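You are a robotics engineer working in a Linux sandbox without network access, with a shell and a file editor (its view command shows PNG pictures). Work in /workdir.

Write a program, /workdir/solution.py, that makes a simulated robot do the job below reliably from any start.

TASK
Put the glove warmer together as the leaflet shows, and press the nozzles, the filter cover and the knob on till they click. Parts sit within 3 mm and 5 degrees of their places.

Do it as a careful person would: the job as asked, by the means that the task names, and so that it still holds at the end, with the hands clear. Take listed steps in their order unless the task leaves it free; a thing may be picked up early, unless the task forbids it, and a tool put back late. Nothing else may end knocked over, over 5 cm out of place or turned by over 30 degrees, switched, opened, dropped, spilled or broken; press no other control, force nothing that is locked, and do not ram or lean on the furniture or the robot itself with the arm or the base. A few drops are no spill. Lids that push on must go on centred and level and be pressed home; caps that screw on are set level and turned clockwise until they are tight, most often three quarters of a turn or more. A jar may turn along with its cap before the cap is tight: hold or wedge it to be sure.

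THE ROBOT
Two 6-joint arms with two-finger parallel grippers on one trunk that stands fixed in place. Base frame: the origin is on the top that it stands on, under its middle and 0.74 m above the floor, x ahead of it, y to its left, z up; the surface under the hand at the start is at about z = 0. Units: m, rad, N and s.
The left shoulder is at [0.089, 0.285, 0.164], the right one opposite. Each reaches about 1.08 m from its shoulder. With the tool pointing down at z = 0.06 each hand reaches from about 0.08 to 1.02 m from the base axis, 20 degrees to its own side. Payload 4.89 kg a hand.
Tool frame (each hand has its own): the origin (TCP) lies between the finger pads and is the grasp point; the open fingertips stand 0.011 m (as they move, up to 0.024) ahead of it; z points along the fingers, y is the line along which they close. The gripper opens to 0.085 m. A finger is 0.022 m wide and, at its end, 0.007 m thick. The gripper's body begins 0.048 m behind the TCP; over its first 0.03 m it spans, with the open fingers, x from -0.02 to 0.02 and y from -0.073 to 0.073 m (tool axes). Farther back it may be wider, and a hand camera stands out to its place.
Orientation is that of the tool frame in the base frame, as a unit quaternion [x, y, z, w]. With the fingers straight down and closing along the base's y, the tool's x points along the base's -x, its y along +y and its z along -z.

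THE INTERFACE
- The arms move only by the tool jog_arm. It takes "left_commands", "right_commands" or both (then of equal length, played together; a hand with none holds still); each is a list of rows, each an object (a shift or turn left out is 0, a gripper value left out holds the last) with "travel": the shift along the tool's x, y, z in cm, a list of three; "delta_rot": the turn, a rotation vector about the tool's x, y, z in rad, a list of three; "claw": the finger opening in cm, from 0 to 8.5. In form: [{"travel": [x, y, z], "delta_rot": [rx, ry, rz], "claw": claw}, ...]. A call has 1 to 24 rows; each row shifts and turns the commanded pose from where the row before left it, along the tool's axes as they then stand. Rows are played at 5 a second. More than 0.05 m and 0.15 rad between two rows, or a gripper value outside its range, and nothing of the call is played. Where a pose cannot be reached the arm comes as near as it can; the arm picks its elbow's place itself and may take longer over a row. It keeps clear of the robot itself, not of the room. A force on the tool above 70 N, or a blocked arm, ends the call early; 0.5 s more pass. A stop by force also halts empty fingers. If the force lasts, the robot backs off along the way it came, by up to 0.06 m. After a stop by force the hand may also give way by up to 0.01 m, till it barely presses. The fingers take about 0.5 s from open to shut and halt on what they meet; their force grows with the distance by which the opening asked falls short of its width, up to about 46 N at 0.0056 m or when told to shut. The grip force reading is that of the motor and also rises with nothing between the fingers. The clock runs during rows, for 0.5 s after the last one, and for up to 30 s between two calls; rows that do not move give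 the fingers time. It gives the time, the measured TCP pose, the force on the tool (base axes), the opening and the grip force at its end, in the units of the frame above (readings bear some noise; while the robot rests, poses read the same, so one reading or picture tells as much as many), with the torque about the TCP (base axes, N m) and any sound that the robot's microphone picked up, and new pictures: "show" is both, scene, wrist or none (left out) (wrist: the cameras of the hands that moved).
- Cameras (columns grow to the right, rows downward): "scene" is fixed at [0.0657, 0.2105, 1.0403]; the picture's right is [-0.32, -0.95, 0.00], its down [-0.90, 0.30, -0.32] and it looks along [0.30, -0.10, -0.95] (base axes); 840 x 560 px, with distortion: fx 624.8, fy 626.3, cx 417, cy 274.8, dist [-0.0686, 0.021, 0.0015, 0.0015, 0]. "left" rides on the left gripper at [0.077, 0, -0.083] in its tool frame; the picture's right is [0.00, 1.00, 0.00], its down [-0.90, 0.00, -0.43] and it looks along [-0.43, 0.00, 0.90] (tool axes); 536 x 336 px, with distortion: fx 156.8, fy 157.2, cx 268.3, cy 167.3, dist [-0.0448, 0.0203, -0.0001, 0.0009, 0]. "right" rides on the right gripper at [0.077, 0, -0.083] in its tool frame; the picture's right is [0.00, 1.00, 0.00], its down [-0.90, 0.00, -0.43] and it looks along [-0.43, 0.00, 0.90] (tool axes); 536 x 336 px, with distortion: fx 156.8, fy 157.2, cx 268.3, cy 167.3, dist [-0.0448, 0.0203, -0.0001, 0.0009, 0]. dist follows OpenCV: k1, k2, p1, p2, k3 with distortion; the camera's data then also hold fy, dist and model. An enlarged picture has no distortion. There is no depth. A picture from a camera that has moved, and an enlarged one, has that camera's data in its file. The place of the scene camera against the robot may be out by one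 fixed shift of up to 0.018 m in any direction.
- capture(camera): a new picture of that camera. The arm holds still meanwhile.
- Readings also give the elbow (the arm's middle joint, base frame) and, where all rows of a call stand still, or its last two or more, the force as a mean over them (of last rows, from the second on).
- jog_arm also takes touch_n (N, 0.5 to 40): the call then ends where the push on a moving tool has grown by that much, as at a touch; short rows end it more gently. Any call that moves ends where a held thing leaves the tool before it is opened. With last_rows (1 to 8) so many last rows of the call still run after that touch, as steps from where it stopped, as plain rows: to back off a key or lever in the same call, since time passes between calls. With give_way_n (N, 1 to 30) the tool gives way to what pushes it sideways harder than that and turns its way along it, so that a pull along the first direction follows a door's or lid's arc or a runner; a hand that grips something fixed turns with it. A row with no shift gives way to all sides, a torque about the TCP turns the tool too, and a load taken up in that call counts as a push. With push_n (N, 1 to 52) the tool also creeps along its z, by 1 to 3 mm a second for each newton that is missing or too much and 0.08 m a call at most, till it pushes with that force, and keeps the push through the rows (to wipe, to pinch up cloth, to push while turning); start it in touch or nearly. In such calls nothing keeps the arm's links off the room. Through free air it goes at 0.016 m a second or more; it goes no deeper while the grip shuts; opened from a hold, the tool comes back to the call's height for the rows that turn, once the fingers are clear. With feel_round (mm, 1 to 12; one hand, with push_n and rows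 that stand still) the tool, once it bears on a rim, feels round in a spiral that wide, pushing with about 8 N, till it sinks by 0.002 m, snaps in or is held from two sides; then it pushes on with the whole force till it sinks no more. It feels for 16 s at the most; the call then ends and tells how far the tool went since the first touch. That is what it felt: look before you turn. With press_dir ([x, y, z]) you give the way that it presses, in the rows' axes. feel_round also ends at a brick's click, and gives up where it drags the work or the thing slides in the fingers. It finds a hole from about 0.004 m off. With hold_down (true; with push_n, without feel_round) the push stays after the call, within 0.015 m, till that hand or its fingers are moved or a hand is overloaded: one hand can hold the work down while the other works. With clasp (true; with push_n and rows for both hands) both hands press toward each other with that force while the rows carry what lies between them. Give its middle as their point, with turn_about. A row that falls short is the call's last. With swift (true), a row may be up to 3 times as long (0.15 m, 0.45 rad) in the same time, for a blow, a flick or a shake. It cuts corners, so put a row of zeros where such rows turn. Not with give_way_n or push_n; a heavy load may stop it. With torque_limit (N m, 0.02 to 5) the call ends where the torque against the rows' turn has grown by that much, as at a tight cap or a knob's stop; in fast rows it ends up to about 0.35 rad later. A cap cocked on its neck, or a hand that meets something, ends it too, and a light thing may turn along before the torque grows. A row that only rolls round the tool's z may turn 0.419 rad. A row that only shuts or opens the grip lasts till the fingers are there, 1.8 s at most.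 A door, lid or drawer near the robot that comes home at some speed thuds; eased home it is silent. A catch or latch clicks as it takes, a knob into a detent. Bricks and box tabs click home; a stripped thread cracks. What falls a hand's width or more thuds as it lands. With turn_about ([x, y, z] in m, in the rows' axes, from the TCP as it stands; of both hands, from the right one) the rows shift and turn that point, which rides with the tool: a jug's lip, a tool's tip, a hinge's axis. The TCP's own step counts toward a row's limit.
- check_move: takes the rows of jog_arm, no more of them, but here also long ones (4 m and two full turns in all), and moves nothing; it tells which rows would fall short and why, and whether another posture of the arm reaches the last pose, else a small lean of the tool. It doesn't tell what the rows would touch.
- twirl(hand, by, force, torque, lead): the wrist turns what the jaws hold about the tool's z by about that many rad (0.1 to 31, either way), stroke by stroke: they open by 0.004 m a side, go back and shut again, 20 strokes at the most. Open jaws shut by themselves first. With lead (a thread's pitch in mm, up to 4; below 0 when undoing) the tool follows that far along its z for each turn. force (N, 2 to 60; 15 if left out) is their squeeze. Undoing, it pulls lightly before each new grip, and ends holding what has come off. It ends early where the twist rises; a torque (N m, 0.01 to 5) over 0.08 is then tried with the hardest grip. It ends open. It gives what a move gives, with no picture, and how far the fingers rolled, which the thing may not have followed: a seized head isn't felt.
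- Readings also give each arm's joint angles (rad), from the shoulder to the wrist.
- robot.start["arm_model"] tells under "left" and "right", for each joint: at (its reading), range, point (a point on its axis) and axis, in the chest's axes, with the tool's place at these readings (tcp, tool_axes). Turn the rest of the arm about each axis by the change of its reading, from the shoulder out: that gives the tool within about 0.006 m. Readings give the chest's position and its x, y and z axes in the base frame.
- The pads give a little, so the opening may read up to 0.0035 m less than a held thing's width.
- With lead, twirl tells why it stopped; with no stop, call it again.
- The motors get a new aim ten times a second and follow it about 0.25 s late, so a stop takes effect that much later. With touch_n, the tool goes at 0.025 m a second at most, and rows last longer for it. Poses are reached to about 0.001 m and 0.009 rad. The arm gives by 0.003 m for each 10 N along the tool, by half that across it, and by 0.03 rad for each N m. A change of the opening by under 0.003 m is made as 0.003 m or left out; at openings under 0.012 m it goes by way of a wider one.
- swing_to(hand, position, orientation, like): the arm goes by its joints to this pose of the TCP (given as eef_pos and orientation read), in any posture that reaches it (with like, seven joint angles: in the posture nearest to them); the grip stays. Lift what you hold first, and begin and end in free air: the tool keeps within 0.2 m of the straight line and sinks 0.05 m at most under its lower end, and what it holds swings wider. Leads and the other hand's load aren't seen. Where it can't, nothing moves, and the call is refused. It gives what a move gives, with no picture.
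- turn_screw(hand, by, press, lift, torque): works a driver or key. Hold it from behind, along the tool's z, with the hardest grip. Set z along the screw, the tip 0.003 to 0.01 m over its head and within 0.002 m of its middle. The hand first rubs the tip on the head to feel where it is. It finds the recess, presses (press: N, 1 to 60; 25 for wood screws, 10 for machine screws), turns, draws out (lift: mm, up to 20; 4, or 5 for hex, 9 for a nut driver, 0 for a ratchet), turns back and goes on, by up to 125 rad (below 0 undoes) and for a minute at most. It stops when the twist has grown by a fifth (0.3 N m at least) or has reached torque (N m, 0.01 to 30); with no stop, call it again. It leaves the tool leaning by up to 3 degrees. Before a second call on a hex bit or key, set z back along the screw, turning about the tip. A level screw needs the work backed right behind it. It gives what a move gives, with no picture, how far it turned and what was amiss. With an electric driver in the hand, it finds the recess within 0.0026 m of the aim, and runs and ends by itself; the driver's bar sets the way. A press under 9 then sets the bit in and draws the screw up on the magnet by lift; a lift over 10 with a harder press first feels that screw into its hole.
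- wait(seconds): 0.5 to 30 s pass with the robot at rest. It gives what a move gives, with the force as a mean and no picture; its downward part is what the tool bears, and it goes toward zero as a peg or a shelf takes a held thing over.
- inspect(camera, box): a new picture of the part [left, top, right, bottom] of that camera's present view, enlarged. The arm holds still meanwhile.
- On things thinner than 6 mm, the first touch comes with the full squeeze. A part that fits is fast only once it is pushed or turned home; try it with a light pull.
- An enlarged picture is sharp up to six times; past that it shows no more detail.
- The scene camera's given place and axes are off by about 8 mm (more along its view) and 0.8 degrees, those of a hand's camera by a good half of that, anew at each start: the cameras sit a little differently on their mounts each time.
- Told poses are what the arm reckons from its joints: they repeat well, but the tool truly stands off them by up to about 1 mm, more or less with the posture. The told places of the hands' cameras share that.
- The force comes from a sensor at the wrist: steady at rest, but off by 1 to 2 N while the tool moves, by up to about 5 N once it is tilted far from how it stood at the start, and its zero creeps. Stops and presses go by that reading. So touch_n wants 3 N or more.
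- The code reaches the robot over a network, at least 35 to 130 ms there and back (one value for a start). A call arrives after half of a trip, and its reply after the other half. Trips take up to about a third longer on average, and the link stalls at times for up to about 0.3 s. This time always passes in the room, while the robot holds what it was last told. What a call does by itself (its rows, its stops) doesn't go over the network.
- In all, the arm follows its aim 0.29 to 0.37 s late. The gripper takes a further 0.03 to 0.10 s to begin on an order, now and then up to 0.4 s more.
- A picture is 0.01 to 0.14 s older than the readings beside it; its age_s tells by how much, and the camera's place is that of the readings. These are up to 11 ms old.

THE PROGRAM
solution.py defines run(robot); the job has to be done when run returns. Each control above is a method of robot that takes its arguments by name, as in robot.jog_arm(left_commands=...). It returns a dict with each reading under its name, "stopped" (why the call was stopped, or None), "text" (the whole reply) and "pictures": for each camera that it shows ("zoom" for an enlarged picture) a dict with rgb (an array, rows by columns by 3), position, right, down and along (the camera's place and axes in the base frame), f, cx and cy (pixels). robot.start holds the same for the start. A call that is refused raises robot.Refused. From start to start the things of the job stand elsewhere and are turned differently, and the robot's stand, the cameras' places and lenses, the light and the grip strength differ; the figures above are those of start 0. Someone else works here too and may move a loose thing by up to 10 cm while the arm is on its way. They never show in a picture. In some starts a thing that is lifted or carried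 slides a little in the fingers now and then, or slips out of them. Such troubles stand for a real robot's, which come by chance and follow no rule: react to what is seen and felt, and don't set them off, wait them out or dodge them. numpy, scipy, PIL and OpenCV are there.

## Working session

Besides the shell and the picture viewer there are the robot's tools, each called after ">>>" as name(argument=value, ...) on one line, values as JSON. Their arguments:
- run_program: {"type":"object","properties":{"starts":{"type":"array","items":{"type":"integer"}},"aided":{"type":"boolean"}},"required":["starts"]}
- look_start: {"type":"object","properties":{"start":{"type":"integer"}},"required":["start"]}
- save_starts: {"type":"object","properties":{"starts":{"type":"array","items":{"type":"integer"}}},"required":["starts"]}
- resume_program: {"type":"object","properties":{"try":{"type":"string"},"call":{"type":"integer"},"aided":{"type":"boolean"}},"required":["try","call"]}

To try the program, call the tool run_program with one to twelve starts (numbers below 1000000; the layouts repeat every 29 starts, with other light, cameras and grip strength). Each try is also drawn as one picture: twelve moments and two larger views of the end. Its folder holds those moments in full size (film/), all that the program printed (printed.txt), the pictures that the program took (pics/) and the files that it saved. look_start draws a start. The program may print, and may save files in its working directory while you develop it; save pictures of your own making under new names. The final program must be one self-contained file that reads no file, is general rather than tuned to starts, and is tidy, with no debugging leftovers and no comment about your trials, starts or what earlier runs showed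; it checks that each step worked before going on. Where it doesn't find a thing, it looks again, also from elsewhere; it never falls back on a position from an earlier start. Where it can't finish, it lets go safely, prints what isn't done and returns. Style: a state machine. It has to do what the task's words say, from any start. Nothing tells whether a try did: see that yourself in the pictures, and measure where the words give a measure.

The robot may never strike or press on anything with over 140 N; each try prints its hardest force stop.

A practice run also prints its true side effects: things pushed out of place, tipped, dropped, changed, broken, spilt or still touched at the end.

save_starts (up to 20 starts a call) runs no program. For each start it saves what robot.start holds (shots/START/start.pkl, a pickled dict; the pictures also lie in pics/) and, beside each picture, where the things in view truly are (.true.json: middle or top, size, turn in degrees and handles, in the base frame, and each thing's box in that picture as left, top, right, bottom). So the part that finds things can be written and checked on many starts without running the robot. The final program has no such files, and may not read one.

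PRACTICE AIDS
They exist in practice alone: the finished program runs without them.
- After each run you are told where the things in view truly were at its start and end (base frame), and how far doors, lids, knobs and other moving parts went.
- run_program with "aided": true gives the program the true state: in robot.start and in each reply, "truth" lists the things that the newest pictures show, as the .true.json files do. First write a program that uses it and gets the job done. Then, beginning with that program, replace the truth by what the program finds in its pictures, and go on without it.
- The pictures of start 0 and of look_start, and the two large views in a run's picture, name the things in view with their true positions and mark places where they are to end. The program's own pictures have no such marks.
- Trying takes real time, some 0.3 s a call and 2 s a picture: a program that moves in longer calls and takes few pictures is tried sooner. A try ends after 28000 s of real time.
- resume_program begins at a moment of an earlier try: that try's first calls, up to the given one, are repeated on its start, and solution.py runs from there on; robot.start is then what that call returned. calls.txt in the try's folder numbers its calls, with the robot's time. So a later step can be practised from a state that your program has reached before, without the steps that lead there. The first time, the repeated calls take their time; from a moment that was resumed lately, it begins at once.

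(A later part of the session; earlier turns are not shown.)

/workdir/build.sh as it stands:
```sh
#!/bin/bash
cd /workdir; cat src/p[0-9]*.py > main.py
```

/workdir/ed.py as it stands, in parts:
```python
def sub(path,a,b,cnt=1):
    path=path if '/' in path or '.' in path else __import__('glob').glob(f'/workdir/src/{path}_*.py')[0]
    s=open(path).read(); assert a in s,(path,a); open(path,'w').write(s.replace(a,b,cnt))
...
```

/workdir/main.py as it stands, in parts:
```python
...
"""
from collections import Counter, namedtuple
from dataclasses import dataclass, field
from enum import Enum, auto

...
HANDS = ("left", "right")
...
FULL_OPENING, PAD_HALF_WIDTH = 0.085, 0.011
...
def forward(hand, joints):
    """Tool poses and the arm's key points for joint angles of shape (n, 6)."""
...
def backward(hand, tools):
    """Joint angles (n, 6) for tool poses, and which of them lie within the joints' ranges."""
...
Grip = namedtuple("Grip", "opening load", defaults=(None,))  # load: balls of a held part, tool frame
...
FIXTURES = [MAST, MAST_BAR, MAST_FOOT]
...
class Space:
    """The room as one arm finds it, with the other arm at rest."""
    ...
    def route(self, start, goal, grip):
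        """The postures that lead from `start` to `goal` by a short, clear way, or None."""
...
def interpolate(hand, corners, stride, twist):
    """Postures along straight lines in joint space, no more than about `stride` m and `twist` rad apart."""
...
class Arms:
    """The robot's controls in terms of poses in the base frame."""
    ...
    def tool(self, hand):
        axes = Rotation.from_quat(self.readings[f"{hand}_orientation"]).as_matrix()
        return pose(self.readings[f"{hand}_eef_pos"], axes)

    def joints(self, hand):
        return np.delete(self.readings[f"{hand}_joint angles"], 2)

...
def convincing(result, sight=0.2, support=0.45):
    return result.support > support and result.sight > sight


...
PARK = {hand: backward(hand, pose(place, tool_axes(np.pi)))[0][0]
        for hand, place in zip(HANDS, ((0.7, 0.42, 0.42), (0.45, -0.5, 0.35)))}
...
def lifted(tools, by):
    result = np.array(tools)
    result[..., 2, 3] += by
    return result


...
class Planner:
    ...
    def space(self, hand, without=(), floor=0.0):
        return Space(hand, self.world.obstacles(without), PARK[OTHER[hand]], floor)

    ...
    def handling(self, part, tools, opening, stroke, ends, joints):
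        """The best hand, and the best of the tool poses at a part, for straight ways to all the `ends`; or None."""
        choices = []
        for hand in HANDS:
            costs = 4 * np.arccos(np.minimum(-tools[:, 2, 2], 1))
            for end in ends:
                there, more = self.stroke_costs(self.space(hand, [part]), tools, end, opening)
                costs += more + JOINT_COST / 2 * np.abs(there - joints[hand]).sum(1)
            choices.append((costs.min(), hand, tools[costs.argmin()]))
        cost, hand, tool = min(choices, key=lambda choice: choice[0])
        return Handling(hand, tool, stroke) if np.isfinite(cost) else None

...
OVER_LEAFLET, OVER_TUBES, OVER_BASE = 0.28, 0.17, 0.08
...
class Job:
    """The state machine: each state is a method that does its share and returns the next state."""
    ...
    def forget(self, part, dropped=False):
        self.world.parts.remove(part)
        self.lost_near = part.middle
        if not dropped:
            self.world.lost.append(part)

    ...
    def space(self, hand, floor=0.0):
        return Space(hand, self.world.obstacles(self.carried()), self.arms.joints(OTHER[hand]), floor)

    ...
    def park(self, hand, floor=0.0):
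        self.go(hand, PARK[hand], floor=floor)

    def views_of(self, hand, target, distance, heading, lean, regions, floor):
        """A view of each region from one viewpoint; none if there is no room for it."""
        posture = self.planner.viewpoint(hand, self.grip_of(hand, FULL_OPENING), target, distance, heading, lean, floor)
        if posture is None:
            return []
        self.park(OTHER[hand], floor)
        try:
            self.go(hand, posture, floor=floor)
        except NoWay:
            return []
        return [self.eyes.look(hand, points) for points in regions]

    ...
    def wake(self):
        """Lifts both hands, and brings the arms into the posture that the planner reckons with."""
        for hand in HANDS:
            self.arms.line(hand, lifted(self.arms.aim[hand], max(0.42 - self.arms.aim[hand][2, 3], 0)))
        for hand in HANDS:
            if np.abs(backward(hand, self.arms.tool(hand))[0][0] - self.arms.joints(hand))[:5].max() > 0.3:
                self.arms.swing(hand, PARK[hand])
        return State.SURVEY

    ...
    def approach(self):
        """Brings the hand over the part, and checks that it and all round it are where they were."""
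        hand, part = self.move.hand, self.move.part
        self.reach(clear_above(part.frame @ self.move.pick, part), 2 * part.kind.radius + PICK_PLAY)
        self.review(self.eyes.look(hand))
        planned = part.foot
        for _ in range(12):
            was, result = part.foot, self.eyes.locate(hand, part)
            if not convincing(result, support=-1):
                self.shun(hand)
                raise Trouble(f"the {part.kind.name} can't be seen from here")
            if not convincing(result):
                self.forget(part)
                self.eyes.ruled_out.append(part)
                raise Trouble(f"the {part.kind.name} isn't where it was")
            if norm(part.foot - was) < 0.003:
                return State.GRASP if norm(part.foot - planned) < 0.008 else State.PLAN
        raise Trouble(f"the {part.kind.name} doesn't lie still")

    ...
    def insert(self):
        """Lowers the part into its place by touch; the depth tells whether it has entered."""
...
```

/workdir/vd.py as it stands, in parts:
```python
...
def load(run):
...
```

>>> run_program(starts=[136,137,138,139,140,141,142,143,144,145])

```text
start 136: the program ran to its end; ended at 672 s after 482 calls; force stops 0; side effects: none; picture: runs/040_start136/film.png
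truly, at the start (base frame, m): warmer base middle [0.244, 0.129, 0.04], turned -87.0 degrees; short tube middle [0.26, 0.346, 0.056], turned -91.0 degrees; long tube middle [0.458, 0.344, 0.083], turned -91.0 degrees; long tube middle [0.392, 0.345, 0.083], turned -91.0 degrees; short tube middle [0.326, 0.346, 0.056], turned -91.0 degrees; air filter middle [0.181, 0.489, 0.014], turned -81.0 degrees; drip tray middle [0.431, -0.021, 0.01], turned -108.0 degrees; nozzle middle [0.256, -0.065, 0.024], turned -104.0 degrees; nozzle middle [0.122, -0.052, 0.03], turned -86.0 degrees; nozzle middle [0.32, -0.129, 0.03], turned -72.0 degrees; nozzle middle [0.315, -0.061, 0.024], turned -94.0 degrees; filter cover middle [0.342, 0.446, 0.01], turned -118.0 degrees; timer knob middle [0.408, -0.159, 0.01], turned -55.0 degrees; leaflet middle [0.611, 0.145, 0.133], turned -91.0 degrees; tube holder middle [0.359, 0.345, 0.011], turned -91.0 degrees; leaflet middle [0.851, 0.15, 0.133], turned 90.0 degrees
truly, at the end (base frame, m): warmer base middle [0.244, 0.129, 0.04], turned -87.0 degrees; short tube middle [0.28, 0.242, 0.105], turned -48.0 degrees; long tube middle [0.286, 0.093, 0.132], turned -139.0 degrees; long tube middle [0.283, 0.167, 0.132], turned -128.0 degrees; short tube middle [0.29, 0.02, 0.105], turned -149.0 degrees; drip tray middle [0.207, 0.12, 0.065], turned -88.0 degrees; nozzle middle [0.289, 0.019, 0.164], turned -91.0 degrees; nozzle middle [0.286, 0.093, 0.225], turned -133.0 degrees; nozzle middle [0.283, 0.167, 0.226], turned -50.0 degrees; nozzle middle [0.28, 0.242, 0.165], turned -51.0 degrees; filter cover middle [0.203, 0.227, 0.079], turned 176.0 degrees; timer knob middle [0.213, 0.019, 0.067], turned -12.0 degrees; leaflet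 middle [0.611, 0.145, 0.133], turned -91.0 degrees
approach: the teal nozzle has been moved
The glove warmer is put together.

start 137: the program ran to its end; ended at 668 s after 467 calls; force stops 0; side effects: none; picture: runs/040_start137/film.png
truly, at the start (base frame, m): warmer base middle [0.277, 0.16, 0.04], turned -91.0 degrees; short tube middle [0.202, 0.37, 0.056], turned -91.0 degrees; long tube middle [0.4, 0.368, 0.083], turned -91.0 degrees; long tube middle [0.334, 0.368, 0.083], turned -91.0 degrees; short tube middle [0.268, 0.369, 0.056], turned -91.0 degrees; air filter middle [0.18, 0.482, 0.014], turned -55.0 degrees; drip tray middle [0.415, -0.016, 0.01], turned -76.0 degrees; nozzle middle [0.202, -0.123, 0.024], turned -74.0 degrees; nozzle middle [0.224, -0.051, 0.03], turned -109.0 degrees; nozzle middle [0.329, -0.174, 0.03], turned -120.0 degrees; nozzle middle [0.336, -0.058, 0.024], turned -86.0 degrees; filter cover middle [0.394, 0.47, 0.01], turned -68.0 degrees; timer knob middle [0.394, -0.243, 0.01], turned -120.0 degrees; leaflet middle [0.596, 0.046, 0.133], turned -97.0 degrees; tube holder middle [0.301, 0.369, 0.011], turned -91.0 degrees
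truly, at the end (base frame, m): warmer base middle [0.278, 0.16, 0.04], turned -91.0 degrees; short tube middle [0.321, 0.27, 0.105], turned -53.0 degrees; long tube middle [0.318, 0.121, 0.132], turned -126.0 degrees; long tube middle [0.32, 0.195, 0.132], turned -132.0 degrees; short tube middle [0.316, 0.048, 0.105], turned -142.0 degrees; drip tray middle [0.241, 0.154, 0.065], turned -91.0 degrees; nozzle middle [0.321, 0.27, 0.164], turned 11.0 degrees; nozzle middle [0.32, 0.195, 0.225], turned -70.0 degrees; nozzle middle [0.317, 0.121, 0.225], turned -102.0 degrees; nozzle middle [0.316, 0.048, 0.165], turned -77.0 degrees; filter cover middle [0.244, 0.261, 0.079], turned -99.0 degrees; timer knob middle [0.239, 0.053, 0.067], turned -67.0 degrees
The glove warmer is put together.

start 138: the program ran to its end; ended at 672 s after 480 calls; force stops 0; side effects: none; picture: runs/040_start138/film.png
truly, at the start (base frame, m): warmer base middle [0.246, 0.143, 0.04], turned -97.0 degrees; short tube middle [0.205, 0.383, 0.056], turned -93.0 degrees; long tube middle [0.402, 0.372, 0.083], turned -93.0 degrees; long tube middle [0.337, 0.376, 0.083], turned -93.0 degrees; short tube middle [0.271, 0.38, 0.056], turned -93.0 degrees; air filter middle [0.227, 0.512, 0.014], turned -114.0 degrees; drip tray middle [0.412, -0.029, 0.01], turned -122.0 degrees; nozzle middle [0.335, -0.177, 0.024], turned -55.0 degrees; nozzle middle [0.204, -0.065, 0.03], turned -93.0 degrees; nozzle middle [0.412, -0.134, 0.03], turned -103.0 degrees; nozzle middle [0.299, -0.104, 0.024], turned -118.0 degrees; filter cover middle [0.432, 0.479, 0.01], turned -121.0 degrees; timer knob middle [0.459, -0.207, 0.01], turned -92.0 degrees; leaflet middle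 [0.596, 0.042, 0.133], turned -91.0 degrees; leaflet middle [0.851, 0.15, 0.133], turned 90.0 degrees
truly, at the end (base frame, m): warmer base middle [0.246, 0.143, 0.04], turned -97.0 degrees; short tube middle [0.301, 0.248, 0.105], turned -70.0 degrees; long tube middle [0.282, 0.1, 0.132], turned -140.0 degrees; long tube middle [0.292, 0.174, 0.132], turned -140.0 degrees; short tube middle [0.274, 0.028, 0.105], turned -161.0 degrees; drip tray middle [0.209, 0.14, 0.065], turned -98.0 degrees; nozzle middle [0.301, 0.248, 0.164], turned -1.0 degrees; nozzle middle [0.292, 0.174, 0.225], turned -60.0 degrees; nozzle middle [0.282, 0.1, 0.225], turned -70.0 degrees; nozzle middle [0.274, 0.028, 0.164], turned -105.0 degrees; filter cover middle [0.223, 0.247, 0.079], turned -168.0 degrees; timer knob middle [0.197, 0.04, 0.067], turned -30.0 degrees
The glove warmer is put together.

start 139: the program ran to its end; ended at 739 s after 514 calls; force stops 0; side effects: none; picture: runs/040_start139/film.png
truly, at the start (base frame, m): warmer base middle [0.254, 0.128, 0.04], turned -86.0 degrees; short tube middle [0.214, 0.387, 0.056], turned -90.0 degrees; long tube middle [0.412, 0.386, 0.083], turned -90.0 degrees; long tube middle [0.346, 0.386, 0.083], turned -90.0 degrees; short tube middle [0.28, 0.387, 0.056], turned -90.0 degrees; air filter middle [0.34, 0.482, 0.014], turned -103.0 degrees; drip tray middle [0.431, -0.033, 0.01], turned -72.0 degrees; nozzle middle [0.232, -0.068, 0.03], turned -66.0 degrees; nozzle middle [0.307, -0.155, 0.03], turned -102.0 degrees; nozzle middle [0.339, -0.098, 0.024], turned -91.0 degrees; filter cover middle [0.467, 0.48, 0.01], turned -76.0 degrees; timer knob middle [0.442, -0.14, 0.01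], turned -123.0 degrees; leaflet middle [0.597, 0.086, 0.133], turned -89.0 degrees; tube holder middle [0.313, 0.387, 0.011], turned -90.0 degrees
truly, at the end (base frame, m): warmer base middle [0.254, 0.128, 0.04], turned -86.0 degrees; short tube middle [0.287, 0.242, 0.105], turned -66.0 degrees; long tube middle [0.298, 0.094, 0.132], turned -146.0 degrees; long tube middle [0.292, 0.168, 0.132], turned -137.0 degrees; short tube middle [0.303, 0.02, 0.105], turned -154.0 degrees; air filter middle [0.211, 0.225, 0.069], turned -179.0 degrees; drip tray middle [0.218, 0.117, 0.065], turned -85.0 degrees; nozzle middle [0.303, 0.02, 0.164], turned -105.0 degrees; nozzle middle [0.292, 0.168, 0.225], turned -32.0 degrees; nozzle middle [0.298, 0.094, 0.225], turned -78.0 degrees; nozzle middle [0.287, 0.242, 0.164], turned -66.0 degrees; filter cover middle [0.21, 0.225, 0.079], turned -122.0 degrees; timer knob middle [0.226, 0.018, 0.067], turned -92.0 degrees
approach: the drip tray has been moved
The glove warmer is put together.

start 140: the program ran to its end; ended at 655 s after 486 calls; force stops 0; side effects: none; picture: runs/040_start140/film.png
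truly, at the start (base frame, m): warmer base middle [0.24, 0.144, 0.04], turned -79.0 degrees; short tube middle [0.207, 0.38, 0.056], turned -91.0 degrees; long tube middle [0.405, 0.377, 0.083], turned -91.0 degrees; long tube middle [0.339, 0.378, 0.083], turned -91.0 degrees; short tube middle [0.273, 0.379, 0.056], turned -91.0 degrees; air filter middle [0.235, 0.528, 0.014], turned -113.0 degrees; drip tray middle [0.415, -0.024, 0.01], turned -72.0 degrees; nozzle middle [0.28, -0.152, 0.024], turned -95.0 degrees; nozzle middle [0.305, -0.083, 0.024], turned -81.0 degrees; filter cover middle [0.365, 0.527, 0.01], turned -81.0 degrees; timer knob middle [0.394, -0.148, 0.01], turned -98.0 degrees; leaflet middle [0.59, 0.109, 0.133], turned -88.0 degrees; tube holder middle [0.306, 0.378, 0.011], turned -91.0 degrees; leaflet middle [0.851, 0.15, 0.133], turned 90.0 degrees
truly, at the end (base frame, m): warmer base middle [0.24, 0.144, 0.04], turned -79.0 degrees; short tube middle [0.259, 0.261, 0.105], turned -49.0 degrees; long tube middle [0.288, 0.116, 0.132], turned -139.0 degrees; long tube middle [0.273, 0.188, 0.132], turned -139.0 degrees; short tube middle [0.302, 0.044, 0.105], turned -141.0 degrees; drip tray middle [0.207, 0.13, 0.065], turned -79.0 degrees; nozzle middle [0.259, 0.261, 0.164], turned 16.0 degrees; nozzle middle [0.288, 0.116, 0.225], turned -82.0 degrees; nozzle middle [0.273, 0.188, 0.226], turned -84.0 degrees; nozzle middle [0.302, 0.044, 0.164], turned -70.0 degrees; filter cover middle [0.186, 0.236, 0.079], turned -150.0 degrees; timer knob middle [0.226, 0.032, 0.067], turned -63.0 degrees
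The glove warmer is put together.

start 141: the program ran to its end; ended at 719 s after 488 calls; force stops 0; side effects: none; picture: runs/040_start141/film.png
truly, at the start (base frame, m): warmer base middle [0.245, 0.146, 0.04], turned -99.0 degrees; short tube middle [0.232, 0.361, 0.056], turned -82.0 degrees; long tube middle [0.428, 0.389, 0.083], turned -82.0 degrees; long tube middle [0.363, 0.38, 0.083], turned -82.0 degrees; short tube middle [0.297, 0.371, 0.056], turned -82.0 degrees; air filter middle [0.197, 0.513, 0.014], turned -92.0 degrees; drip tray middle [0.454, 0.038, 0.01], turned -66.0 degrees; nozzle middle [0.109, -0.153, 0.024], turned -104.0 degrees; nozzle middle [0.218, -0.092, 0.03], turned -73.0 degrees; nozzle middle [0.402, -0.119, 0.03], turned -99.0 degrees; nozzle middle [0.413, -0.055, 0.024], turned -93.0 degrees; filter cover middle [0.378, 0.491, 0.01], turned -74.0 degrees; timer knob middle [0.294, -0.227, 0.01], turned -75.0 degrees; tube holder middle [0.33, 0.375, 0.011], turned -82.0 degrees; leaflet middle [0.619, 0.117, 0.133], turned -90.0 degrees
truly, at the end (base frame, m): warmer base middle [0.245, 0.146, 0.04], turned -99.0 degrees; short tube middle [0.303, 0.248, 0.105], turned -61.0 degrees; long tube middle [0.28, 0.103, 0.132], turned -131.0 degrees; long tube middle [0.292, 0.176, 0.132], turned -130.0 degrees; short tube middle [0.268, 0.03, 0.105], turned -151.0 degrees; drip tray middle [0.208, 0.143, 0.065], turned -99.0 degrees; nozzle middle [0.269, 0.029, 0.164], turned -163.0 degrees; nozzle middle [0.292, 0.176, 0.226], turned -41.0 degrees; nozzle middle [0.28, 0.103, 0.225], turned -88.0 degrees; nozzle middle [0.303, 0.248, 0.164], turned -62.0 degrees; filter cover middle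 [0.226, 0.25, 0.079], turned -123.0 degrees; timer knob middle [0.192, 0.045, 0.067], turned -30.0 degrees
approach: the air filter has been moved
The glove warmer is put together.

start 142: the program ran to its end; ended at 781 s after 517 calls; force stops 0; side effects: none; picture: runs/040_start142/film.png
truly, at the start (base frame, m): warmer base middle [0.274, 0.158, 0.04], turned -83.0 degrees; short tube middle [0.221, 0.392, 0.056], turned -93.0 degrees; long tube middle [0.419, 0.384, 0.083], turned -93.0 degrees; long tube middle [0.353, 0.387, 0.083], turned -93.0 degrees; short tube middle [0.287, 0.39, 0.056], turned -93.0 degrees; air filter middle [0.253, 0.518, 0.014], turned -110.0 degrees; drip tray middle [0.425, -0.075, 0.01], turned -61.0 degrees; nozzle middle [0.135, -0.025, 0.024], turned -63.0 degrees; nozzle middle [0.25, -0.082, 0.03], turned -114.0 degrees; nozzle middle [0.325, -0.164, 0.03], turned -63.0 degrees; nozzle middle [0.342, -0.099, 0.024], turned -81.0 degrees; filter cover middle [0.379, 0.506, 0.01], turned -84.0 degrees; timer knob middle [0.412, -0.18, 0.01], turned -58.0 degrees; leaflet middle [0.597, 0.229, 0.133], turned -92.0 degrees; tube holder middle [0.32, 0.388, 0.011], turned -93.0 degrees
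truly, at the end (base frame, m): warmer base middle [0.275, 0.158, 0.04], turned -83.0 degrees; short tube middle [0.303, 0.273, 0.105], turned -46.0 degrees; long tube middle [0.32, 0.126, 0.132], turned -135.0 degrees; long tube middle [0.312, 0.199, 0.132], turned -137.0 degrees; short tube middle [0.328, 0.053, 0.105], turned -155.0 degrees; air filter middle [0.228, 0.252, 0.069], turned 137.0 degrees; drip tray middle [0.239, 0.145, 0.065], turned -84.0 degrees; nozzle middle [0.328, 0.053, 0.164], turned -37.0 degrees; nozzle middle [0.312, 0.199, 0.225], turned -81.0 degrees; nozzle middle [0.32, 0.126, 0.226], turned -37.0 degrees; nozzle middle [0.303, 0.273, 0.164], turned -41.0 degrees; filter cover middle [0.228, 0.253, 0.079], turned -138.0 degrees; timer knob middle [0.251, 0.046, 0.067], turned -22.0 degrees; leaflet middle [0.597, 0.229, 0.133], turned -92.0 degrees
grasp: the drip tray isn't between the open fingers
approach: the drip tray has been moved
insert: the drip tray doesn't go in
The glove warmer is put together.

start 143: the program ran to its end; ended at 747 s after 503 calls; force stops 0; side effects: none; picture: runs/040_start143/film.png
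truly, at the start (base frame, m): warmer base middle [0.271, 0.144, 0.04], turned -92.0 degrees; short tube middle [0.169, 0.356, 0.056], turned -79.0 degrees; long tube middle [0.363, 0.395, 0.083], turned -79.0 degrees; long tube middle [0.298, 0.382, 0.083], turned -79.0 degrees; short tube middle [0.233, 0.369, 0.056], turned -79.0 degrees; air filter middle [0.186, 0.482, 0.014], turned -74.0 degrees; drip tray middle [0.407, -0.049, 0.01], turned -78.0 degrees; nozzle middle [0.133, -0.035, 0.024], turned -69.0 degrees; nozzle middle [0.237, -0.071, 0.03], turned -51.0 degrees; nozzle middle [0.329, -0.151, 0.03], turned -77.0 degrees; nozzle middle [0.402, 0.045, 0.024], turned -101.0 degrees; filter cover middle [0.38, 0.494, 0.01], turned -104.0 degrees; timer knob middle [0.447, -0.198, 0.01], turned -113.0 degrees; leaflet middle [0.602, 0.03, 0.133], turned -96.0 degrees; leaflet middle [0.851, 0.15, 0.133], turned 90.0 degrees; tube holder middle [0.266, 0.375, 0.011], turned -79.0 degrees
truly, at the end (base frame, m): warmer base middle [0.271, 0.144, 0.04], turned -92.0 degrees; short tube middle [0.308, 0.032, 0.105], turned -111.0 degrees; long tube middle [0.311, 0.106, 0.132], turned -131.0 degrees; long tube middle [0.314, 0.179, 0.132], turned -130.0 degrees; short tube middle [0.316, 0.253, 0.105], turned -52.0 degrees; drip tray middle [0.235, 0.138, 0.065], turned -92.0 degrees; nozzle middle [0.316, 0.254, 0.165], turned -51.0 degrees; nozzle middle [0.314, 0.179, 0.225], turned -13.0 degrees; nozzle middle [0.311, 0.106, 0.225], turned -59.0 degrees; nozzle middle [0.308, 0.032, 0.165], turned -113.0 degrees; filter cover middle [0.239, 0.246, 0.079], turned -146.0 degrees; timer knob middle [0.231, 0.038, 0.067], turned -65.0 degrees
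insert: the air filter doesn't go in
The glove warmer is put together.

start 144: the program ran to its end; ended at 683 s after 486 calls; force stops 0; side effects: none; picture: runs/040_start144/film.png
truly, at the start (base frame, m): warmer base middle [0.285, 0.156, 0.04], turned -93.0 degrees; short tube middle [0.178, 0.371, 0.056], turned -84.0 degrees; long tube middle [0.375, 0.393, 0.083], turned -84.0 degrees; long tube middle [0.309, 0.385, 0.083], turned -84.0 degrees; short tube middle [0.244, 0.378, 0.056], turned -84.0 degrees; air filter middle [0.256, 0.512, 0.014], turned -76.0 degrees; drip tray middle [0.405, -0.086, 0.01], turned -81.0 degrees; nozzle middle [0.166, -0.048, 0.024], turned -60.0 degrees; nozzle middle [0.246, -0.058, 0.03], turned -100.0 degrees; nozzle middle [0.321, -0.131, 0.03], turned -100.0 degrees; nozzle middle [0.332, -0.058, 0.024], turned -81.0 degrees; filter cover middle [0.463, 0.47, 0.01], turned -98.0 degrees; timer knob middle [0.405, -0.174, 0.01], turned -99.0 degrees; leaflet middle [0.581, 0.137, 0.133], turned -84.0 degrees; tube holder middle [0.276, 0.382, 0.011], turned -84.0 degrees
truly, at the end (base frame, m): warmer base middle [0.285, 0.156, 0.04], turned -93.0 degrees; short tube middle [0.332, 0.265, 0.105], turned -36.0 degrees; long tube middle [0.325, 0.117, 0.132], turned -137.0 degrees; long tube middle [0.328, 0.191, 0.132], turned -126.0 degrees; short tube middle [0.321, 0.043, 0.105], turned -147.0 degrees; air filter middle [0.255, 0.257, 0.069], turned -140.0 degrees; drip tray middle [0.248, 0.15, 0.065], turned -93.0 degrees; nozzle middle [0.332, 0.265, 0.164], turned 30.0 degrees; nozzle middle [0.328, 0.191, 0.225], turned -62.0 degrees; nozzle middle [0.325, 0.117, 0.225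], turned -81.0 degrees; nozzle middle [0.321, 0.043, 0.164], turned -74.0 degrees; filter cover middle [0.254, 0.258, 0.079], turned 158.0 degrees; timer knob middle [0.244, 0.05, 0.067], turned -61.0 degrees
grasp: something is in the fingers' way to the filter cover
approach: the filter cover has been moved
The glove warmer is put together.

start 145: the program ran to its end; ended at 683 s after 487 calls; force stops 0; side effects: none; picture: runs/040_start145/film.png
truly, at the start (base frame, m): warmer base middle [0.329, 0.164, 0.04], turned -93.0 degrees; short tube middle [0.241, 0.385, 0.056], turned -88.0 degrees; long tube middle [0.439, 0.394, 0.083], turned -88.0 degrees; long tube middle [0.373, 0.391, 0.083], turned -88.0 degrees; short tube middle [0.307, 0.388, 0.056], turned -88.0 degrees; air filter middle [0.188, 0.486, 0.014], turned -85.0 degrees; drip tray middle [0.393, -0.062, 0.01], turned -87.0 degrees; nozzle middle [0.265, -0.175, 0.024], turned -75.0 degrees; nozzle middle [0.139, 0.015, 0.03], turned -97.0 degrees; nozzle middle [0.22, -0.084, 0.03], turned -106.0 degrees; nozzle middle [0.318, -0.071, 0.024], turned -110.0 degrees; filter cover middle [0.34, 0.491, 0.01], turned -85.0 degrees; timer knob middle [0.455, -0.206, 0.01], turned -117.0 degrees; leaflet middle [0.574, 0.064, 0.133], turned -96.0 degrees; tube holder middle [0.34, 0.39, 0.011], turned -88.0 degrees
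truly, at the end (base frame, m): warmer base middle [0.329, 0.164, 0.04], turned -93.0 degrees; short tube middle [0.376, 0.273, 0.105], turned -70.0 degrees; long tube middle [0.369, 0.125, 0.132], turned -131.0 degrees; long tube middle [0.372, 0.198, 0.132], turned -130.0 degrees; short tube middle [0.364, 0.051, 0.105], turned -151.0 degrees; air filter middle [0.299, 0.265, 0.069], turned -18.0 degrees; drip tray middle [0.292, 0.158, 0.065], turned -92.0 degrees; nozzle middle [0.364, 0.051, 0.164], turned -38.0 degrees; nozzle middle [0.368, 0.125, 0.225], turned -90.0 degrees; nozzle middle [0.372, 0.198, 0.225], turned -58.0 degrees; nozzle middle [0.376, 0.273, 0.165], turned -93.0 degrees; filter cover middle [0.299, 0.266, 0.079], turned -68.0 degrees; timer knob middle [0.288, 0.058, 0.067], turned -80.0 degrees
wake: it found no way there; nothing moved
The glove warmer is put together.
```

```bash
cd /workdir && head -20 runs/040_start145/calls.txt | cut -c1-260; python3 - <<'EOF'
import json,glob
print(glob.glob('/workdir/runs/040_start145/*'))
EOF
```

```text
1 1.6 s jog_arm
2 3.5 s jog_arm
3 4.5 s wait
4 10.0 s jog_arm
5 15.4 s jog_arm
6 17.6 s jog_arm
7 20.6 s jog_arm
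8 23.3 s jog_arm
9 24.4 s wait
10 24.4 s inspect
11 26.5 s jog_arm
12 27.5 s wait
13 27.6 s inspect
14 29.4 s jog_arm
15 30.5 s wait
16 30.5 s inspect
17 33.8 s jog_arm
18 34.8 s wait
19 34.9 s inspect
20 40.4 s jog_arm
['/workdir/runs/040_start145/film', '/workdir/runs/040_start145/calls.txt', '/workdir/runs/040_start145/solution.py', '/workdir/runs/040_start145/printed.txt', '/workdir/runs/040_start145/pics', '/workdir/runs/040_start145/film.png']
```

View /workdir/runs/040_start145/film.png

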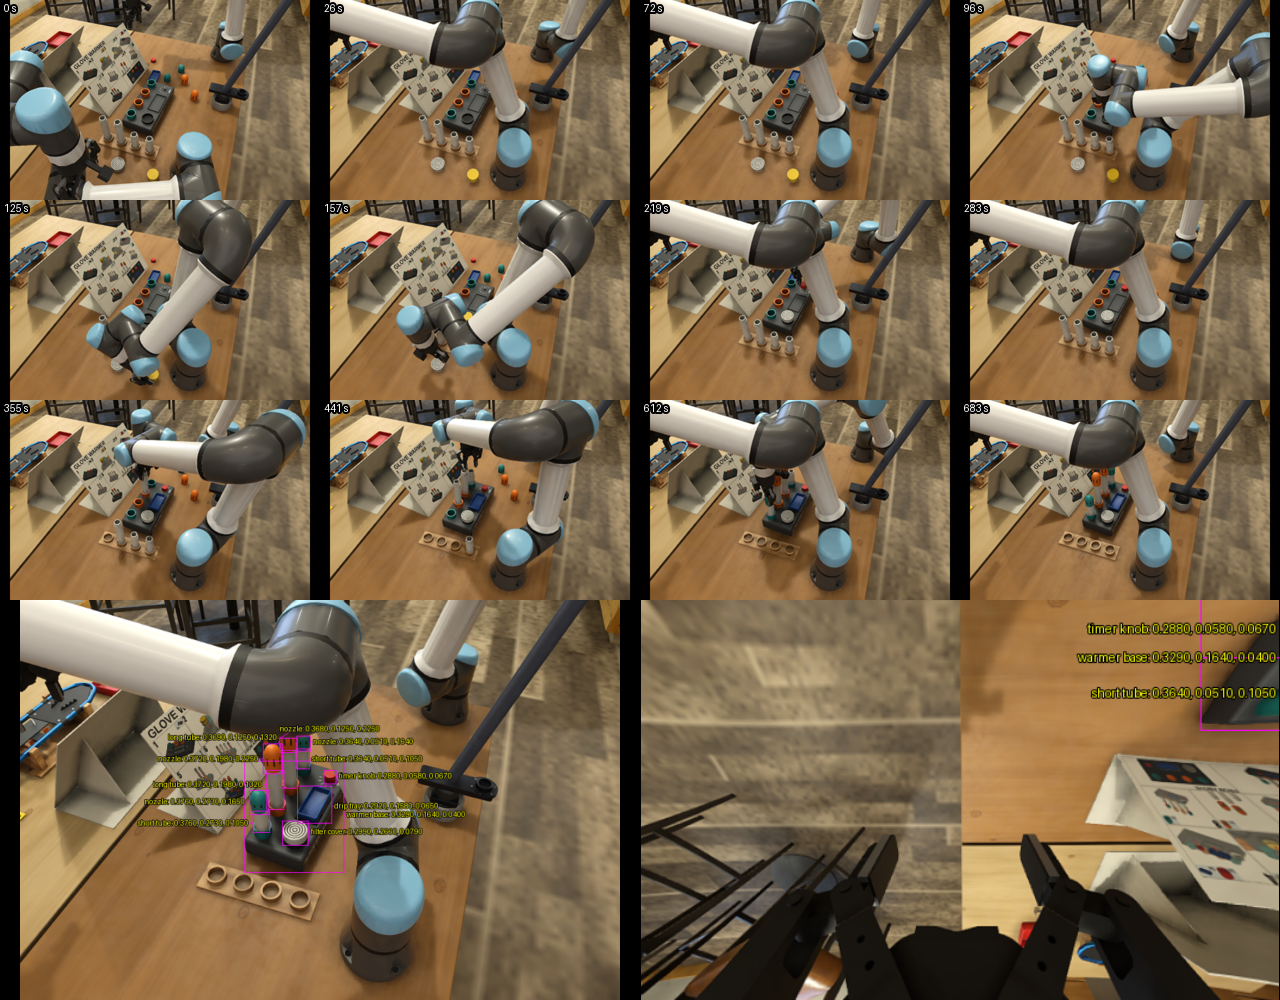

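>>> save_starts(starts=[145])

```text
shots/145: start.pkl, pics/000_scene.true.json, pics/000_right.true.json, pics/000_left.true.json
```

```bash
cd /workdir && python3 - <<'EOF'
import pickle,glob,numpy as np
from main import *
np.set_printoptions(precision=2,suppress=True,linewidth=200)
for f in sorted(glob.glob('shots/*/start.pkl'),key=lambda s:int(s.split('/')[1])):
    s=pickle.load(open(f,'rb'))
    class R: start=s
    a=Arms(R)
    for h in HANDS:
        b=backward(h,a.tool(h))[0][0]; j=a.joints(h)
        if np.abs(b-j)[:5].max()>0.3 or '145' in f: print(f.split('/')[1],h,a.tool(h)[:3,3],j,b,a.tool(h)[:3,2])
print(PARK, len(glob.glob('shots/*/start.pkl')))
EOF
```

```text
17 left [0.48 0.77 0.31] [-0.94  0.62  0.85  4.61 -1.57  2.2 ] [-0.94  0.11  1.55  1.66  1.57 -0.94] [ 0. -0. -1.]
145 left [0.29 0.68 0.31] [ 2.71 -1.58  1.59  0.01  1.57  2.71] [-1.22 -0.42  1.99  1.57  1.57 -1.22] [ 0.  0. -1.]
145 right [ 0.54 -0.16  0.27] [0.26 0.11 1.65 1.75 1.57 0.26] [0.26 0.11 1.65 1.76 1.57 0.26] [ 0. -0. -1.]
{'left': array([-0.21,  0.35,  0.96,  1.32,  1.57, -0.21]), 'right': array([-0.55, -0.28,  1.8 ,  1.52,  1.57, -0.55])} 30
```

```bash
cd /workdir; grep -l swing_to runs/*/calls.txt | sed 's/runs.//; s/.calls.txt//' | tr '\n' ' '; ls runs | sed 's/.*start//' | sort -un | wc -l; ls runs/040_start145/film | head -20
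```

```text
015_start17 016_start17 017_start17 018_start17 019_start17 119
00_0s.png
01_26s.png
02_72s.png
03_96s.png
04_125s.png
05_157s.png
06_219s.png
07_283s.png
08_355s.png
09_441s.png
10_612s.png
11_683s.png
```

>>> save_starts(starts=[1000,1001,1002,1003,1004,1005,1006,1007,1008,1009,1010,1011,1012,1013,1014,1015,1016,1017,1018,1019])

```text
shots/1000: start.pkl, pics/000_scene.true.json, pics/000_right.true.json, pics/000_left.true.json
shots/1001: start.pkl, pics/000_scene.true.json, pics/000_right.true.json, pics/000_left.true.json
shots/1002: start.pkl, pics/000_scene.true.json, pics/000_right.true.json, pics/000_left.true.json
shots/1003: start.pkl, pics/000_scene.true.json, pics/000_right.true.json, pics/000_left.true.json
shots/1004: start.pkl, pics/000_scene.true.json, pics/000_right.true.json, pics/000_left.true.json
shots/1005: start.pkl, pics/000_scene.true.json, pics/000_right.true.json, pics/000_left.true.json
shots/1006: start.pkl, pics/000_scene.true.json, pics/000_right.true.json, pics/000_left.true.json
shots/1007: start.pkl, pics/000_scene.true.json, pics/000_right.true.json, pics/000_left.true.json
shots/1008: start.pkl, pics/000_scene.true.json, pics/000_right.true.json, pics/000_left.true.json
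shots/1009: start.pkl, pics/000_scene.true.json, pics/000_right.true.json, pics/000_left.true.json
shots/1010: start.pkl, pics/000_scene.true.json, pics/000_right.true.json, pics/000_left.true.json
shots/1011: start.pkl, pics/000_scene.true.json, pics/000_right.true.json, pics/000_left.true.json
shots/1012: start.pkl, pics/000_scene.true.json, pics/000_right.true.json, pics/000_left.true.json
shots/1013: start.pkl, pics/000_scene.true.json, pics/000_right.true.json, pics/000_left.true.json
shots/1014: start.pkl, pics/000_scene.true.json, pics/000_right.true.json, pics/000_left.true.json
shots/1015: start.pkl, pics/000_scene.true.json, pics/000_right.true.json, pics/000_left.true.json
shots/1016: start.pkl, pics/000_scene.true.json, pics/000_right.true.json, pics/000_left.true.json
shots/1017: start.pkl, pics/000_scene.true.json, pics/000_right.true.json, pics/000_left.true.json
shots/1018: start.pkl, pics/000_scene.true.json, pics/000_right.true.json, pics/000_left.true.json
shots/1019: start.pkl, pics/000_scene.true.json, pics/000_right.true.json, pics/000_left.true.json
```

```bash
cd /workdir && cat > w/post.py <<'EOF'
import pickle,glob,numpy as np,sys
sys.path.insert(0,'/workdir')
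from main import *
np.set_printoptions(precision=2,suppress=True,linewidth=200)
P={h:[] for h in HANDS}
for f in sorted(glob.glob('shots/*/start.pkl'),key=lambda s:int(s.split('/')[1])):
    s=pickle.load(open(f,'rb'))
    class R: start=s
    a=Arms(R)
    for h in HANDS:
        b=backward(h,a.tool(h))[0][0]; j=a.joints(h); P[h].append(a.tool(h)[:3,3])
        if np.abs(b-j).max()>0.3 or abs(a.tool(h)[1,3])>.62: print(f.split('/')[1],h,a.tool(h)[:3,3],j,b)
for h in HANDS: print(h,len(P[h]),np.min(P[h],0),np.max(P[h],0))
s=pickle.load(open('shots/145/start.pkl','rb'))
print([ (j['at'],j['range']) for j in s['arm_model']['left']['joints']] if 'joints' in s['arm_model']['left'] else s['arm_model']['left'])
print(s['left_elbow'])
EOF
python3 w/post.py; ls runs/040_start145/pics | head -8; python3 - <<'EOF'
import json,glob
for f in sorted(glob.glob('/workdir/runs/*/pics/000_left.json')):
    d=json.load(open(f)); p=d.get('position')
    if p and p[1]>.6: print(f.split('/')[3],[round(x,2) for x in p],end='; ')
EOF
```

```text
17 left [0.48 0.77 0.31] [-0.94  0.62  0.85  4.61 -1.57  2.2 ] [-0.94  0.11  1.55  1.66  1.57 -0.94]
145 left [0.29 0.68 0.31] [ 2.71 -1.58  1.59  0.01  1.57  2.71] [-1.22 -0.42  1.99  1.57  1.57 -1.22]
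1003 left [0.57 0.88 0.27] [-0.93  0.43  1.23  1.66  1.57 -0.93] [-0.93  0.43  1.23  1.66  1.57 -0.93]
left 50 [0.29 0.23 0.26] [0.68 0.88 0.37]
right 50 [ 0.46 -0.28  0.26] [ 0.65 -0.04  0.37]
{'at': [2.70753, -1.57987, 0.0, 1.59087, 0.01065, 1.57097, 2.70735], 'range': [[-2.96706, 2.96706], [-1.65806, 1.95477], [0.0, 0.0], [0.03491, 2.86234], [-1.15192, 4.76475], [-2.96706, 2.96706], [-3.05433, 3.05433]], 'point': [[0.06, 0.42, 0.0], [0.002, 0.5452, 0.0], [0.002, 0.5452, 0.0], [0.4426, 0.6051, -0.0038], [0.4387, 0.6033, 0.3881], [0.3853, 0.7185, 0.3881], [0.2946, 0.6765, 0.2881]], 'axis': [[0.0, 0.0, -1.0], [0.4206, -0.9073, 0.0], [0.0, 0.0, 0.0], [0.4206, -0.9073, 0.0], [-0.4206, 0.9073, 0.0], [-0.9073, -0.4206, -0.0004], [-0.0004, 0.0, 1.0]], 'slides': [False, False, False, False, False, False, False], 'tcp': [0.2947, 0.6764, 0.146], 'tool_axes': [[-1.0, 0.0002, -0.0004], [0.0002, 1.0, 0.0], [0.0004, 0.0, -1.0]]}
[0.4431, 0.6049, 0.16]
000_left.json
000_left.png
000_right.json
000_right.png
000_scene.json
000_scene.png
014_zoom.json
014_zoom.png
015_start17 [0.41, 0.77, 0.39]; 016_start17 [0.41, 0.77, 0.39]; 017_start17 [0.41, 0.77, 0.39]; 018_start17 [0.41, 0.77, 0.39]; 019_start17 [0.41, 0.77, 0.39]; 040_start145 [0.22, 0.68, 0.39]; 
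```

```bash
cd /workdir && cat ed.py; python3 - <<'EOF'
import pickle,numpy as np
from main import *
np.set_printoptions(precision=2,suppress=True,linewidth=200)
for n in (17,145):
    s=pickle.load(open(f'shots/{n}/start.pkl','rb'))
    class R: start=s
    a=Arms(R); j=a.joints('left')
    # lift to .42 numerically
    goal=lifted(a.tool('left'),.42-a.tool('left')[2,3])
    from scipy.optimize import least_squares
    j=least_squares(lambda q:(forward('left',q)[0][0]-goal).ravel(),j).x
    sp=Space('left',FIXTURES,PARK['right'],OVER_LEAFLET)
    way=sp.route(j,PARK['left'],Grip(FULL_OPENING)); print(n,j); print(way)
    if way is not None:
        W=interpolate('left',way,.3,.9); T,(ac,el,wr,ce)=forward('left',W)
        for w,t,e in zip(W,T,el): print('  ',w,t[:3,3],t[:3,2],e)
EOF
```

```text
def sub(path,a,b,cnt=1):
    path=path if '/' in path or '.' in path else __import__('glob').glob(f'/workdir/src/{path}_*.py')[0]
    s=open(path).read(); assert a in s,(path,a); open(path,'w').write(s.replace(a,b,cnt))
def between(path,a,b,new):
    path=path if '/' in path or '.' in path else __import__('glob').glob(f'/workdir/src/{path}_*.py')[0]
    s=open(path).read(); i=s.index(a); j=s.index(b,i+1) if b else len(s); open(path,'w').write(s[:i]+new+s[j:])
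17 [-0.94  0.76  0.3   4.2  -1.57  2.2 ]
[[-0.94  0.76  0.3   4.2  -1.57  2.2 ]
 [-0.21  0.35  0.96  1.32  1.57 -0.21]]
   [-0.94  0.76  0.3   4.2  -1.57  2.2 ] [0.48 0.77 0.42] [ 0. -0. -1.] [0.23 0.66 0.47]
   [-0.82  0.69  0.41  3.72 -1.05  1.8 ] [0.54 0.56 0.54] [ 0.07 -0.66 -0.75] [0.24 0.62 0.49]
   [-0.7   0.62  0.52  3.24 -0.52  1.4 ] [0.63 0.45 0.7 ] [ 0.23 -0.94 -0.25] [0.25 0.58 0.51]
   [-0.58  0.56  0.63  2.76  0.    0.99] [0.76 0.43 0.77] [ 0.55 -0.84 -0.  ] [0.25 0.54 0.52]
   [-0.46  0.49  0.74  2.28  0.52  0.59] [0.86 0.43 0.7 ] [ 0.77 -0.59 -0.25] [0.24 0.51 0.54]
   [-0.33  0.42  0.85  1.8   1.05  0.19] [0.84 0.42 0.54] [ 0.57 -0.33 -0.75] [0.22 0.48 0.55]
   [-0.21  0.35  0.96  1.32  1.57 -0.21] [0.7  0.42 0.42] [ 0. -0. -1.] [0.2  0.45 0.56]
145 [ 2.71 -1.32  1.3  -0.02  1.57  2.71]
[[ 2.71 -1.32  1.3  -0.02  1.57  2.71]
 [-0.21  0.35  0.96  1.32  1.57 -0.21]]
   [ 2.71 -1.32  1.3  -0.02  1.57  2.71] [0.29 0.68 0.42] [-0.  0. -1.] [0.43 0.59 0.27]
   [ 2.34 -1.11  1.25  0.14  1.57  2.34] [0.12 0.67 0.5 ] [-0. -0. -1.] [0.33 0.69 0.35]
   [ 1.98 -0.9   1.21  0.31  1.57  1.98] [-0.02  0.58  0.56] [-0. -0. -1.] [0.19 0.73 0.43]
   [ 1.61 -0.69  1.17  0.48  1.57  1.61] [-0.07  0.42  0.6 ] [-0. -0. -1.] [0.07 0.69 0.49]
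   [ 1.25 -0.48  1.13  0.65  1.57  1.25] [-0.02  0.25  0.61] [-0. -0. -1.] [-0.    0.61  0.54]
   [ 0.88 -0.27  1.09  0.81  1.57  0.88] [0.13 0.13 0.6 ] [ 0. -0. -1.] [-0.01  0.51  0.57]
   [ 0.52 -0.07  1.05  0.98  1.57  0.52] [0.34 0.11 0.56] [ 0. -0. -1.] [0.04 0.43 0.59]
   [0.15 0.14 1.   1.15 1.57 0.15] [0.55 0.21 0.5 ] [ 0. -0. -1.] [0.12 0.41 0.58]
   [-0.21  0.35  0.96  1.32  1.57 -0.21] [0.7  0.42 0.42] [ 0. -0. -1.] [0.2  0.45 0.56]
```

```bash
cd /workdir && python3 - <<'EOF'
from ed import *
sub('p1','from collections import Counter, namedtuple\n','from collections import Counter, namedtuple\nfrom contextlib import suppress\n')
sub('p7','''    def views_of(self''','''    def unfold(self, hand):
        """Parks an arm by its joints, in short stages, if it is folded otherwise than the planner reckons with."""
        arms = self.arms
        if np.abs(backward(hand, arms.tool(hand))[0][0] - arms.joints(hand))[:5].max() > 0.3:
            way = self.space(hand, OVER_LEAFLET).route(arms.joints(hand), PARK[hand], Grip(FULL_OPENING))
            for posture in [PARK[hand]] if way is None else interpolate(hand, way, 0.3, 0.9)[1:]:
                with suppress(self.refusal):  # the next stage may still be within a swing's reach
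                    arms.swing(hand, posture)

    def views_of(self''')
sub('p7','''            if np.abs(backward(hand, self.arms.tool(hand))[0][0] - self.arms.joints(hand))[:5].max() > 0.3:
                self.arms.swing(hand, PARK[hand])
''','''            self.unfold(hand)
''')
sub('p7','''            for hand in HANDS:
                self.park(hand, OVER_LEAFLET)
''','''            for hand in HANDS:
                self.unfold(hand)
                self.park(hand, OVER_LEAFLET)
''')
sub('p7','''            if not convincing(result):
                self.forget(part)
                self.eyes.ruled_out''','''            if not convincing(result, support=0.55 if part.upright else 0.45):
                self.forget(part)
                self.eyes.ruled_out''')
EOF
./build.sh; cat > solution.py <<'EOF'
import sys
sys.path.insert(0,'/workdir')
from main import *
def run(robot):
    j=Job(robot); a=j.arms; sw=a.swing
    def swing(h,p):
        try: sw(h,p)
        except robot.Refused as e: print('refused',p.round(2),e); raise
        print(p.round(2),a.joints(h).round(2),a.readings['time'],a.readings['stopped'])
    a.swing=swing
    j.wake(); print(a.joints('left')-PARK['left'])
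EOF
```

```text
(no output)
```

>>> run_program(starts=[17,145], aided=true)

```text
start 17: the program ran to its end; ended at 13 s after 8 calls; force stops 0; side effects: none; picture: runs/043_start17/film.png
truly, at the start (base frame, m): warmer base middle [0.323, 0.16, 0.04], turned -97.0 degrees; short tube middle [0.23, 0.392, 0.056], turned -89.0 degrees; long tube middle [0.428, 0.396, 0.083], turned -89.0 degrees; long tube middle [0.362, 0.395, 0.083], turned -89.0 degrees; short tube middle [0.296, 0.394, 0.056], turned -89.0 degrees; air filter middle [0.264, 0.518, 0.014], turned -58.0 degrees; drip tray middle [0.472, -0.076, 0.01], turned -61.0 degrees; nozzle middle [0.138, -0.134, 0.024], turned -65.0 degrees; nozzle middle [0.107, -0.038, 0.03], turned -102.0 degrees; nozzle middle [0.319, -0.13, 0.03], turned -64.0 degrees; nozzle middle [0.343, -0.061, 0.024], turned -97.0 degrees; filter cover middle [0.383, 0.519, 0.01], turned -83.0 degrees; timer knob middle [0.408, -0.183, 0.01], turned -74.0 degrees
truly, at the end (base frame, m): warmer base middle [0.323, 0.16, 0.04], turned -97.0 degrees; short tube middle [0.23, 0.392, 0.056], turned -89.0 degrees; long tube middle [0.428, 0.396, 0.083], turned -89.0 degrees; long tube middle [0.362, 0.395, 0.083], turned -89.0 degrees; short tube middle [0.296, 0.394, 0.056], turned -89.0 degrees; air filter middle [0.264, 0.518, 0.014], turned -58.0 degrees; drip tray middle [0.472, -0.076, 0.01], turned -61.0 degrees; nozzle middle [0.138, -0.134, 0.024], turned -65.0 degrees; nozzle middle [0.107, -0.038, 0.03], turned -102.0 degrees; nozzle middle [0.319, -0.13, 0.03], turned -64.0 degrees; nozzle middle [0.343, -0.061, 0.024], turned -97.0 degrees; filter cover middle [0.383, 0.519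, 0.01], turned -83.0 degrees; timer knob middle [0.408, -0.183, 0.01], turned -74.0 degrees; leaflet middle [0.603, 0.25, 0.133], turned -96.0 degrees
[-0.82  0.69  0.42  3.72 -1.05  1.8 ] [-0.82  0.7   0.4   3.72 -1.05  1.8 ] 5.0 None
[-0.7   0.62  0.53  3.24 -0.52  1.4 ] [-0.7   0.63  0.52  3.24 -0.52  1.4 ] 6.6 None
[-0.58  0.56  0.64  2.76 -0.    0.99] [-0.58  0.56  0.62  2.78  0.    1.02] 8.4 None
[-0.45  0.49  0.74  2.28  0.52  0.59] [-0.46  0.49  0.74  2.28  0.52  0.59] 10.0 None
[-0.33  0.42  0.85  1.8   1.05  0.19] [-0.33  0.42  0.87  1.81  1.05  0.19] 11.6 None
[-0.21  0.35  0.96  1.32  1.57 -0.21] [-0.21  0.35  0.97  1.32  1.57 -0.21] 13.2 None
[-6.42508941e-05 -1.02088018e-03  3.70364056e-03  3.68276039e-03
 -3.79632679e-03 -6.42508941e-05]

start 145: the program ran to its end; ended at 15 s after 10 calls; force stops 0; side effects: none; picture: runs/043_start145/film.png
truly, at the start (base frame, m): warmer base middle [0.329, 0.164, 0.04], turned -93.0 degrees; short tube middle [0.241, 0.385, 0.056], turned -88.0 degrees; long tube middle [0.439, 0.394, 0.083], turned -88.0 degrees; long tube middle [0.373, 0.391, 0.083], turned -88.0 degrees; short tube middle [0.307, 0.388, 0.056], turned -88.0 degrees; air filter middle [0.188, 0.486, 0.014], turned -85.0 degrees; drip tray middle [0.393, -0.062, 0.01], turned -87.0 degrees; nozzle middle [0.265, -0.175, 0.024], turned -75.0 degrees; nozzle middle [0.139, 0.015, 0.03], turned -97.0 degrees; nozzle middle [0.22, -0.084, 0.03], turned -106.0 degrees; nozzle middle [0.318, -0.071, 0.024], turned -110.0 degrees; filter cover middle [0.34, 0.491, 0.01], turned -85.0 degrees; timer knob middle [0.455, -0.206, 0.01], turned -117.0 degrees; leaflet middle [0.574, 0.064, 0.133], turned -96.0 degrees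; tube holder middle [0.34, 0.39, 0.011], turned -88.0 degrees
truly, at the end (base frame, m): warmer base middle [0.329, 0.164, 0.04], turned -93.0 degrees; short tube middle [0.241, 0.385, 0.056], turned -88.0 degrees; long tube middle [0.439, 0.394, 0.083], turned -88.0 degrees; long tube middle [0.373, 0.391, 0.083], turned -88.0 degrees; short tube middle [0.307, 0.388, 0.056], turned -88.0 degrees; air filter middle [0.188, 0.486, 0.014], turned -85.0 degrees; drip tray middle [0.393, -0.062, 0.01], turned -87.0 degrees; nozzle middle [0.265, -0.175, 0.024], turned -75.0 degrees; nozzle middle [0.139, 0.015, 0.03], turned -97.0 degrees; nozzle middle [0.22, -0.084, 0.03], turned -106.0 degrees; nozzle middle [0.318, -0.071, 0.024], turned -110.0 degrees; filter cover middle [0.34, 0.491, 0.01], turned -85.0 degrees; timer knob middle [0.455, -0.206, 0.01], turned -117.0 degrees; leaflet middle [0.574, 0.064, 0.133], turned -96.0 degrees
[ 2.34 -1.11  1.25  0.14  1.57  2.34] [ 2.34 -1.11  1.25  0.14  1.57  2.34] 4.8 None
[ 1.98 -0.9   1.21  0.31  1.57  1.98] [ 1.98 -0.9   1.21  0.31  1.57  1.98] 6.1 None
[ 1.61 -0.69  1.17  0.48  1.57  1.61] [ 1.63 -0.69  1.17  0.48  1.57  1.63] 7.3 None
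[ 1.25 -0.48  1.13  0.65  1.57  1.25] [ 1.25 -0.48  1.13  0.64  1.57  1.25] 8.7 None
[ 0.88 -0.27  1.09  0.81  1.57  0.88] [ 0.88 -0.27  1.09  0.81  1.57  0.88] 9.9 None
[ 0.52 -0.07  1.05  0.98  1.57  0.52] [ 0.52 -0.06  1.04  0.98  1.57  0.52] 11.2 None
[0.15 0.14 1.   1.15 1.57 0.15] [0.16 0.14 1.   1.15 1.57 0.15] 13.2 None
[-0.21  0.35  0.96  1.32  1.57 -0.21] [-0.21  0.35  0.96  1.31  1.57 -0.21] 14.6 None
[-6.42508941e-05 -1.02088018e-03 -2.96359437e-04 -3.31723961e-03
 -1.79632679e-03 -6.42508941e-05]
```

```bash
cd /workdir && cp w/solution_v35.py solution.py
```

```text
(no output)
```

```bash
cd /workdir && ./build.sh && cp main.py solution.py && cp main.py w/solution_v36.py && awk 'length>120' solution.py | wc -l
```

```text
0
```

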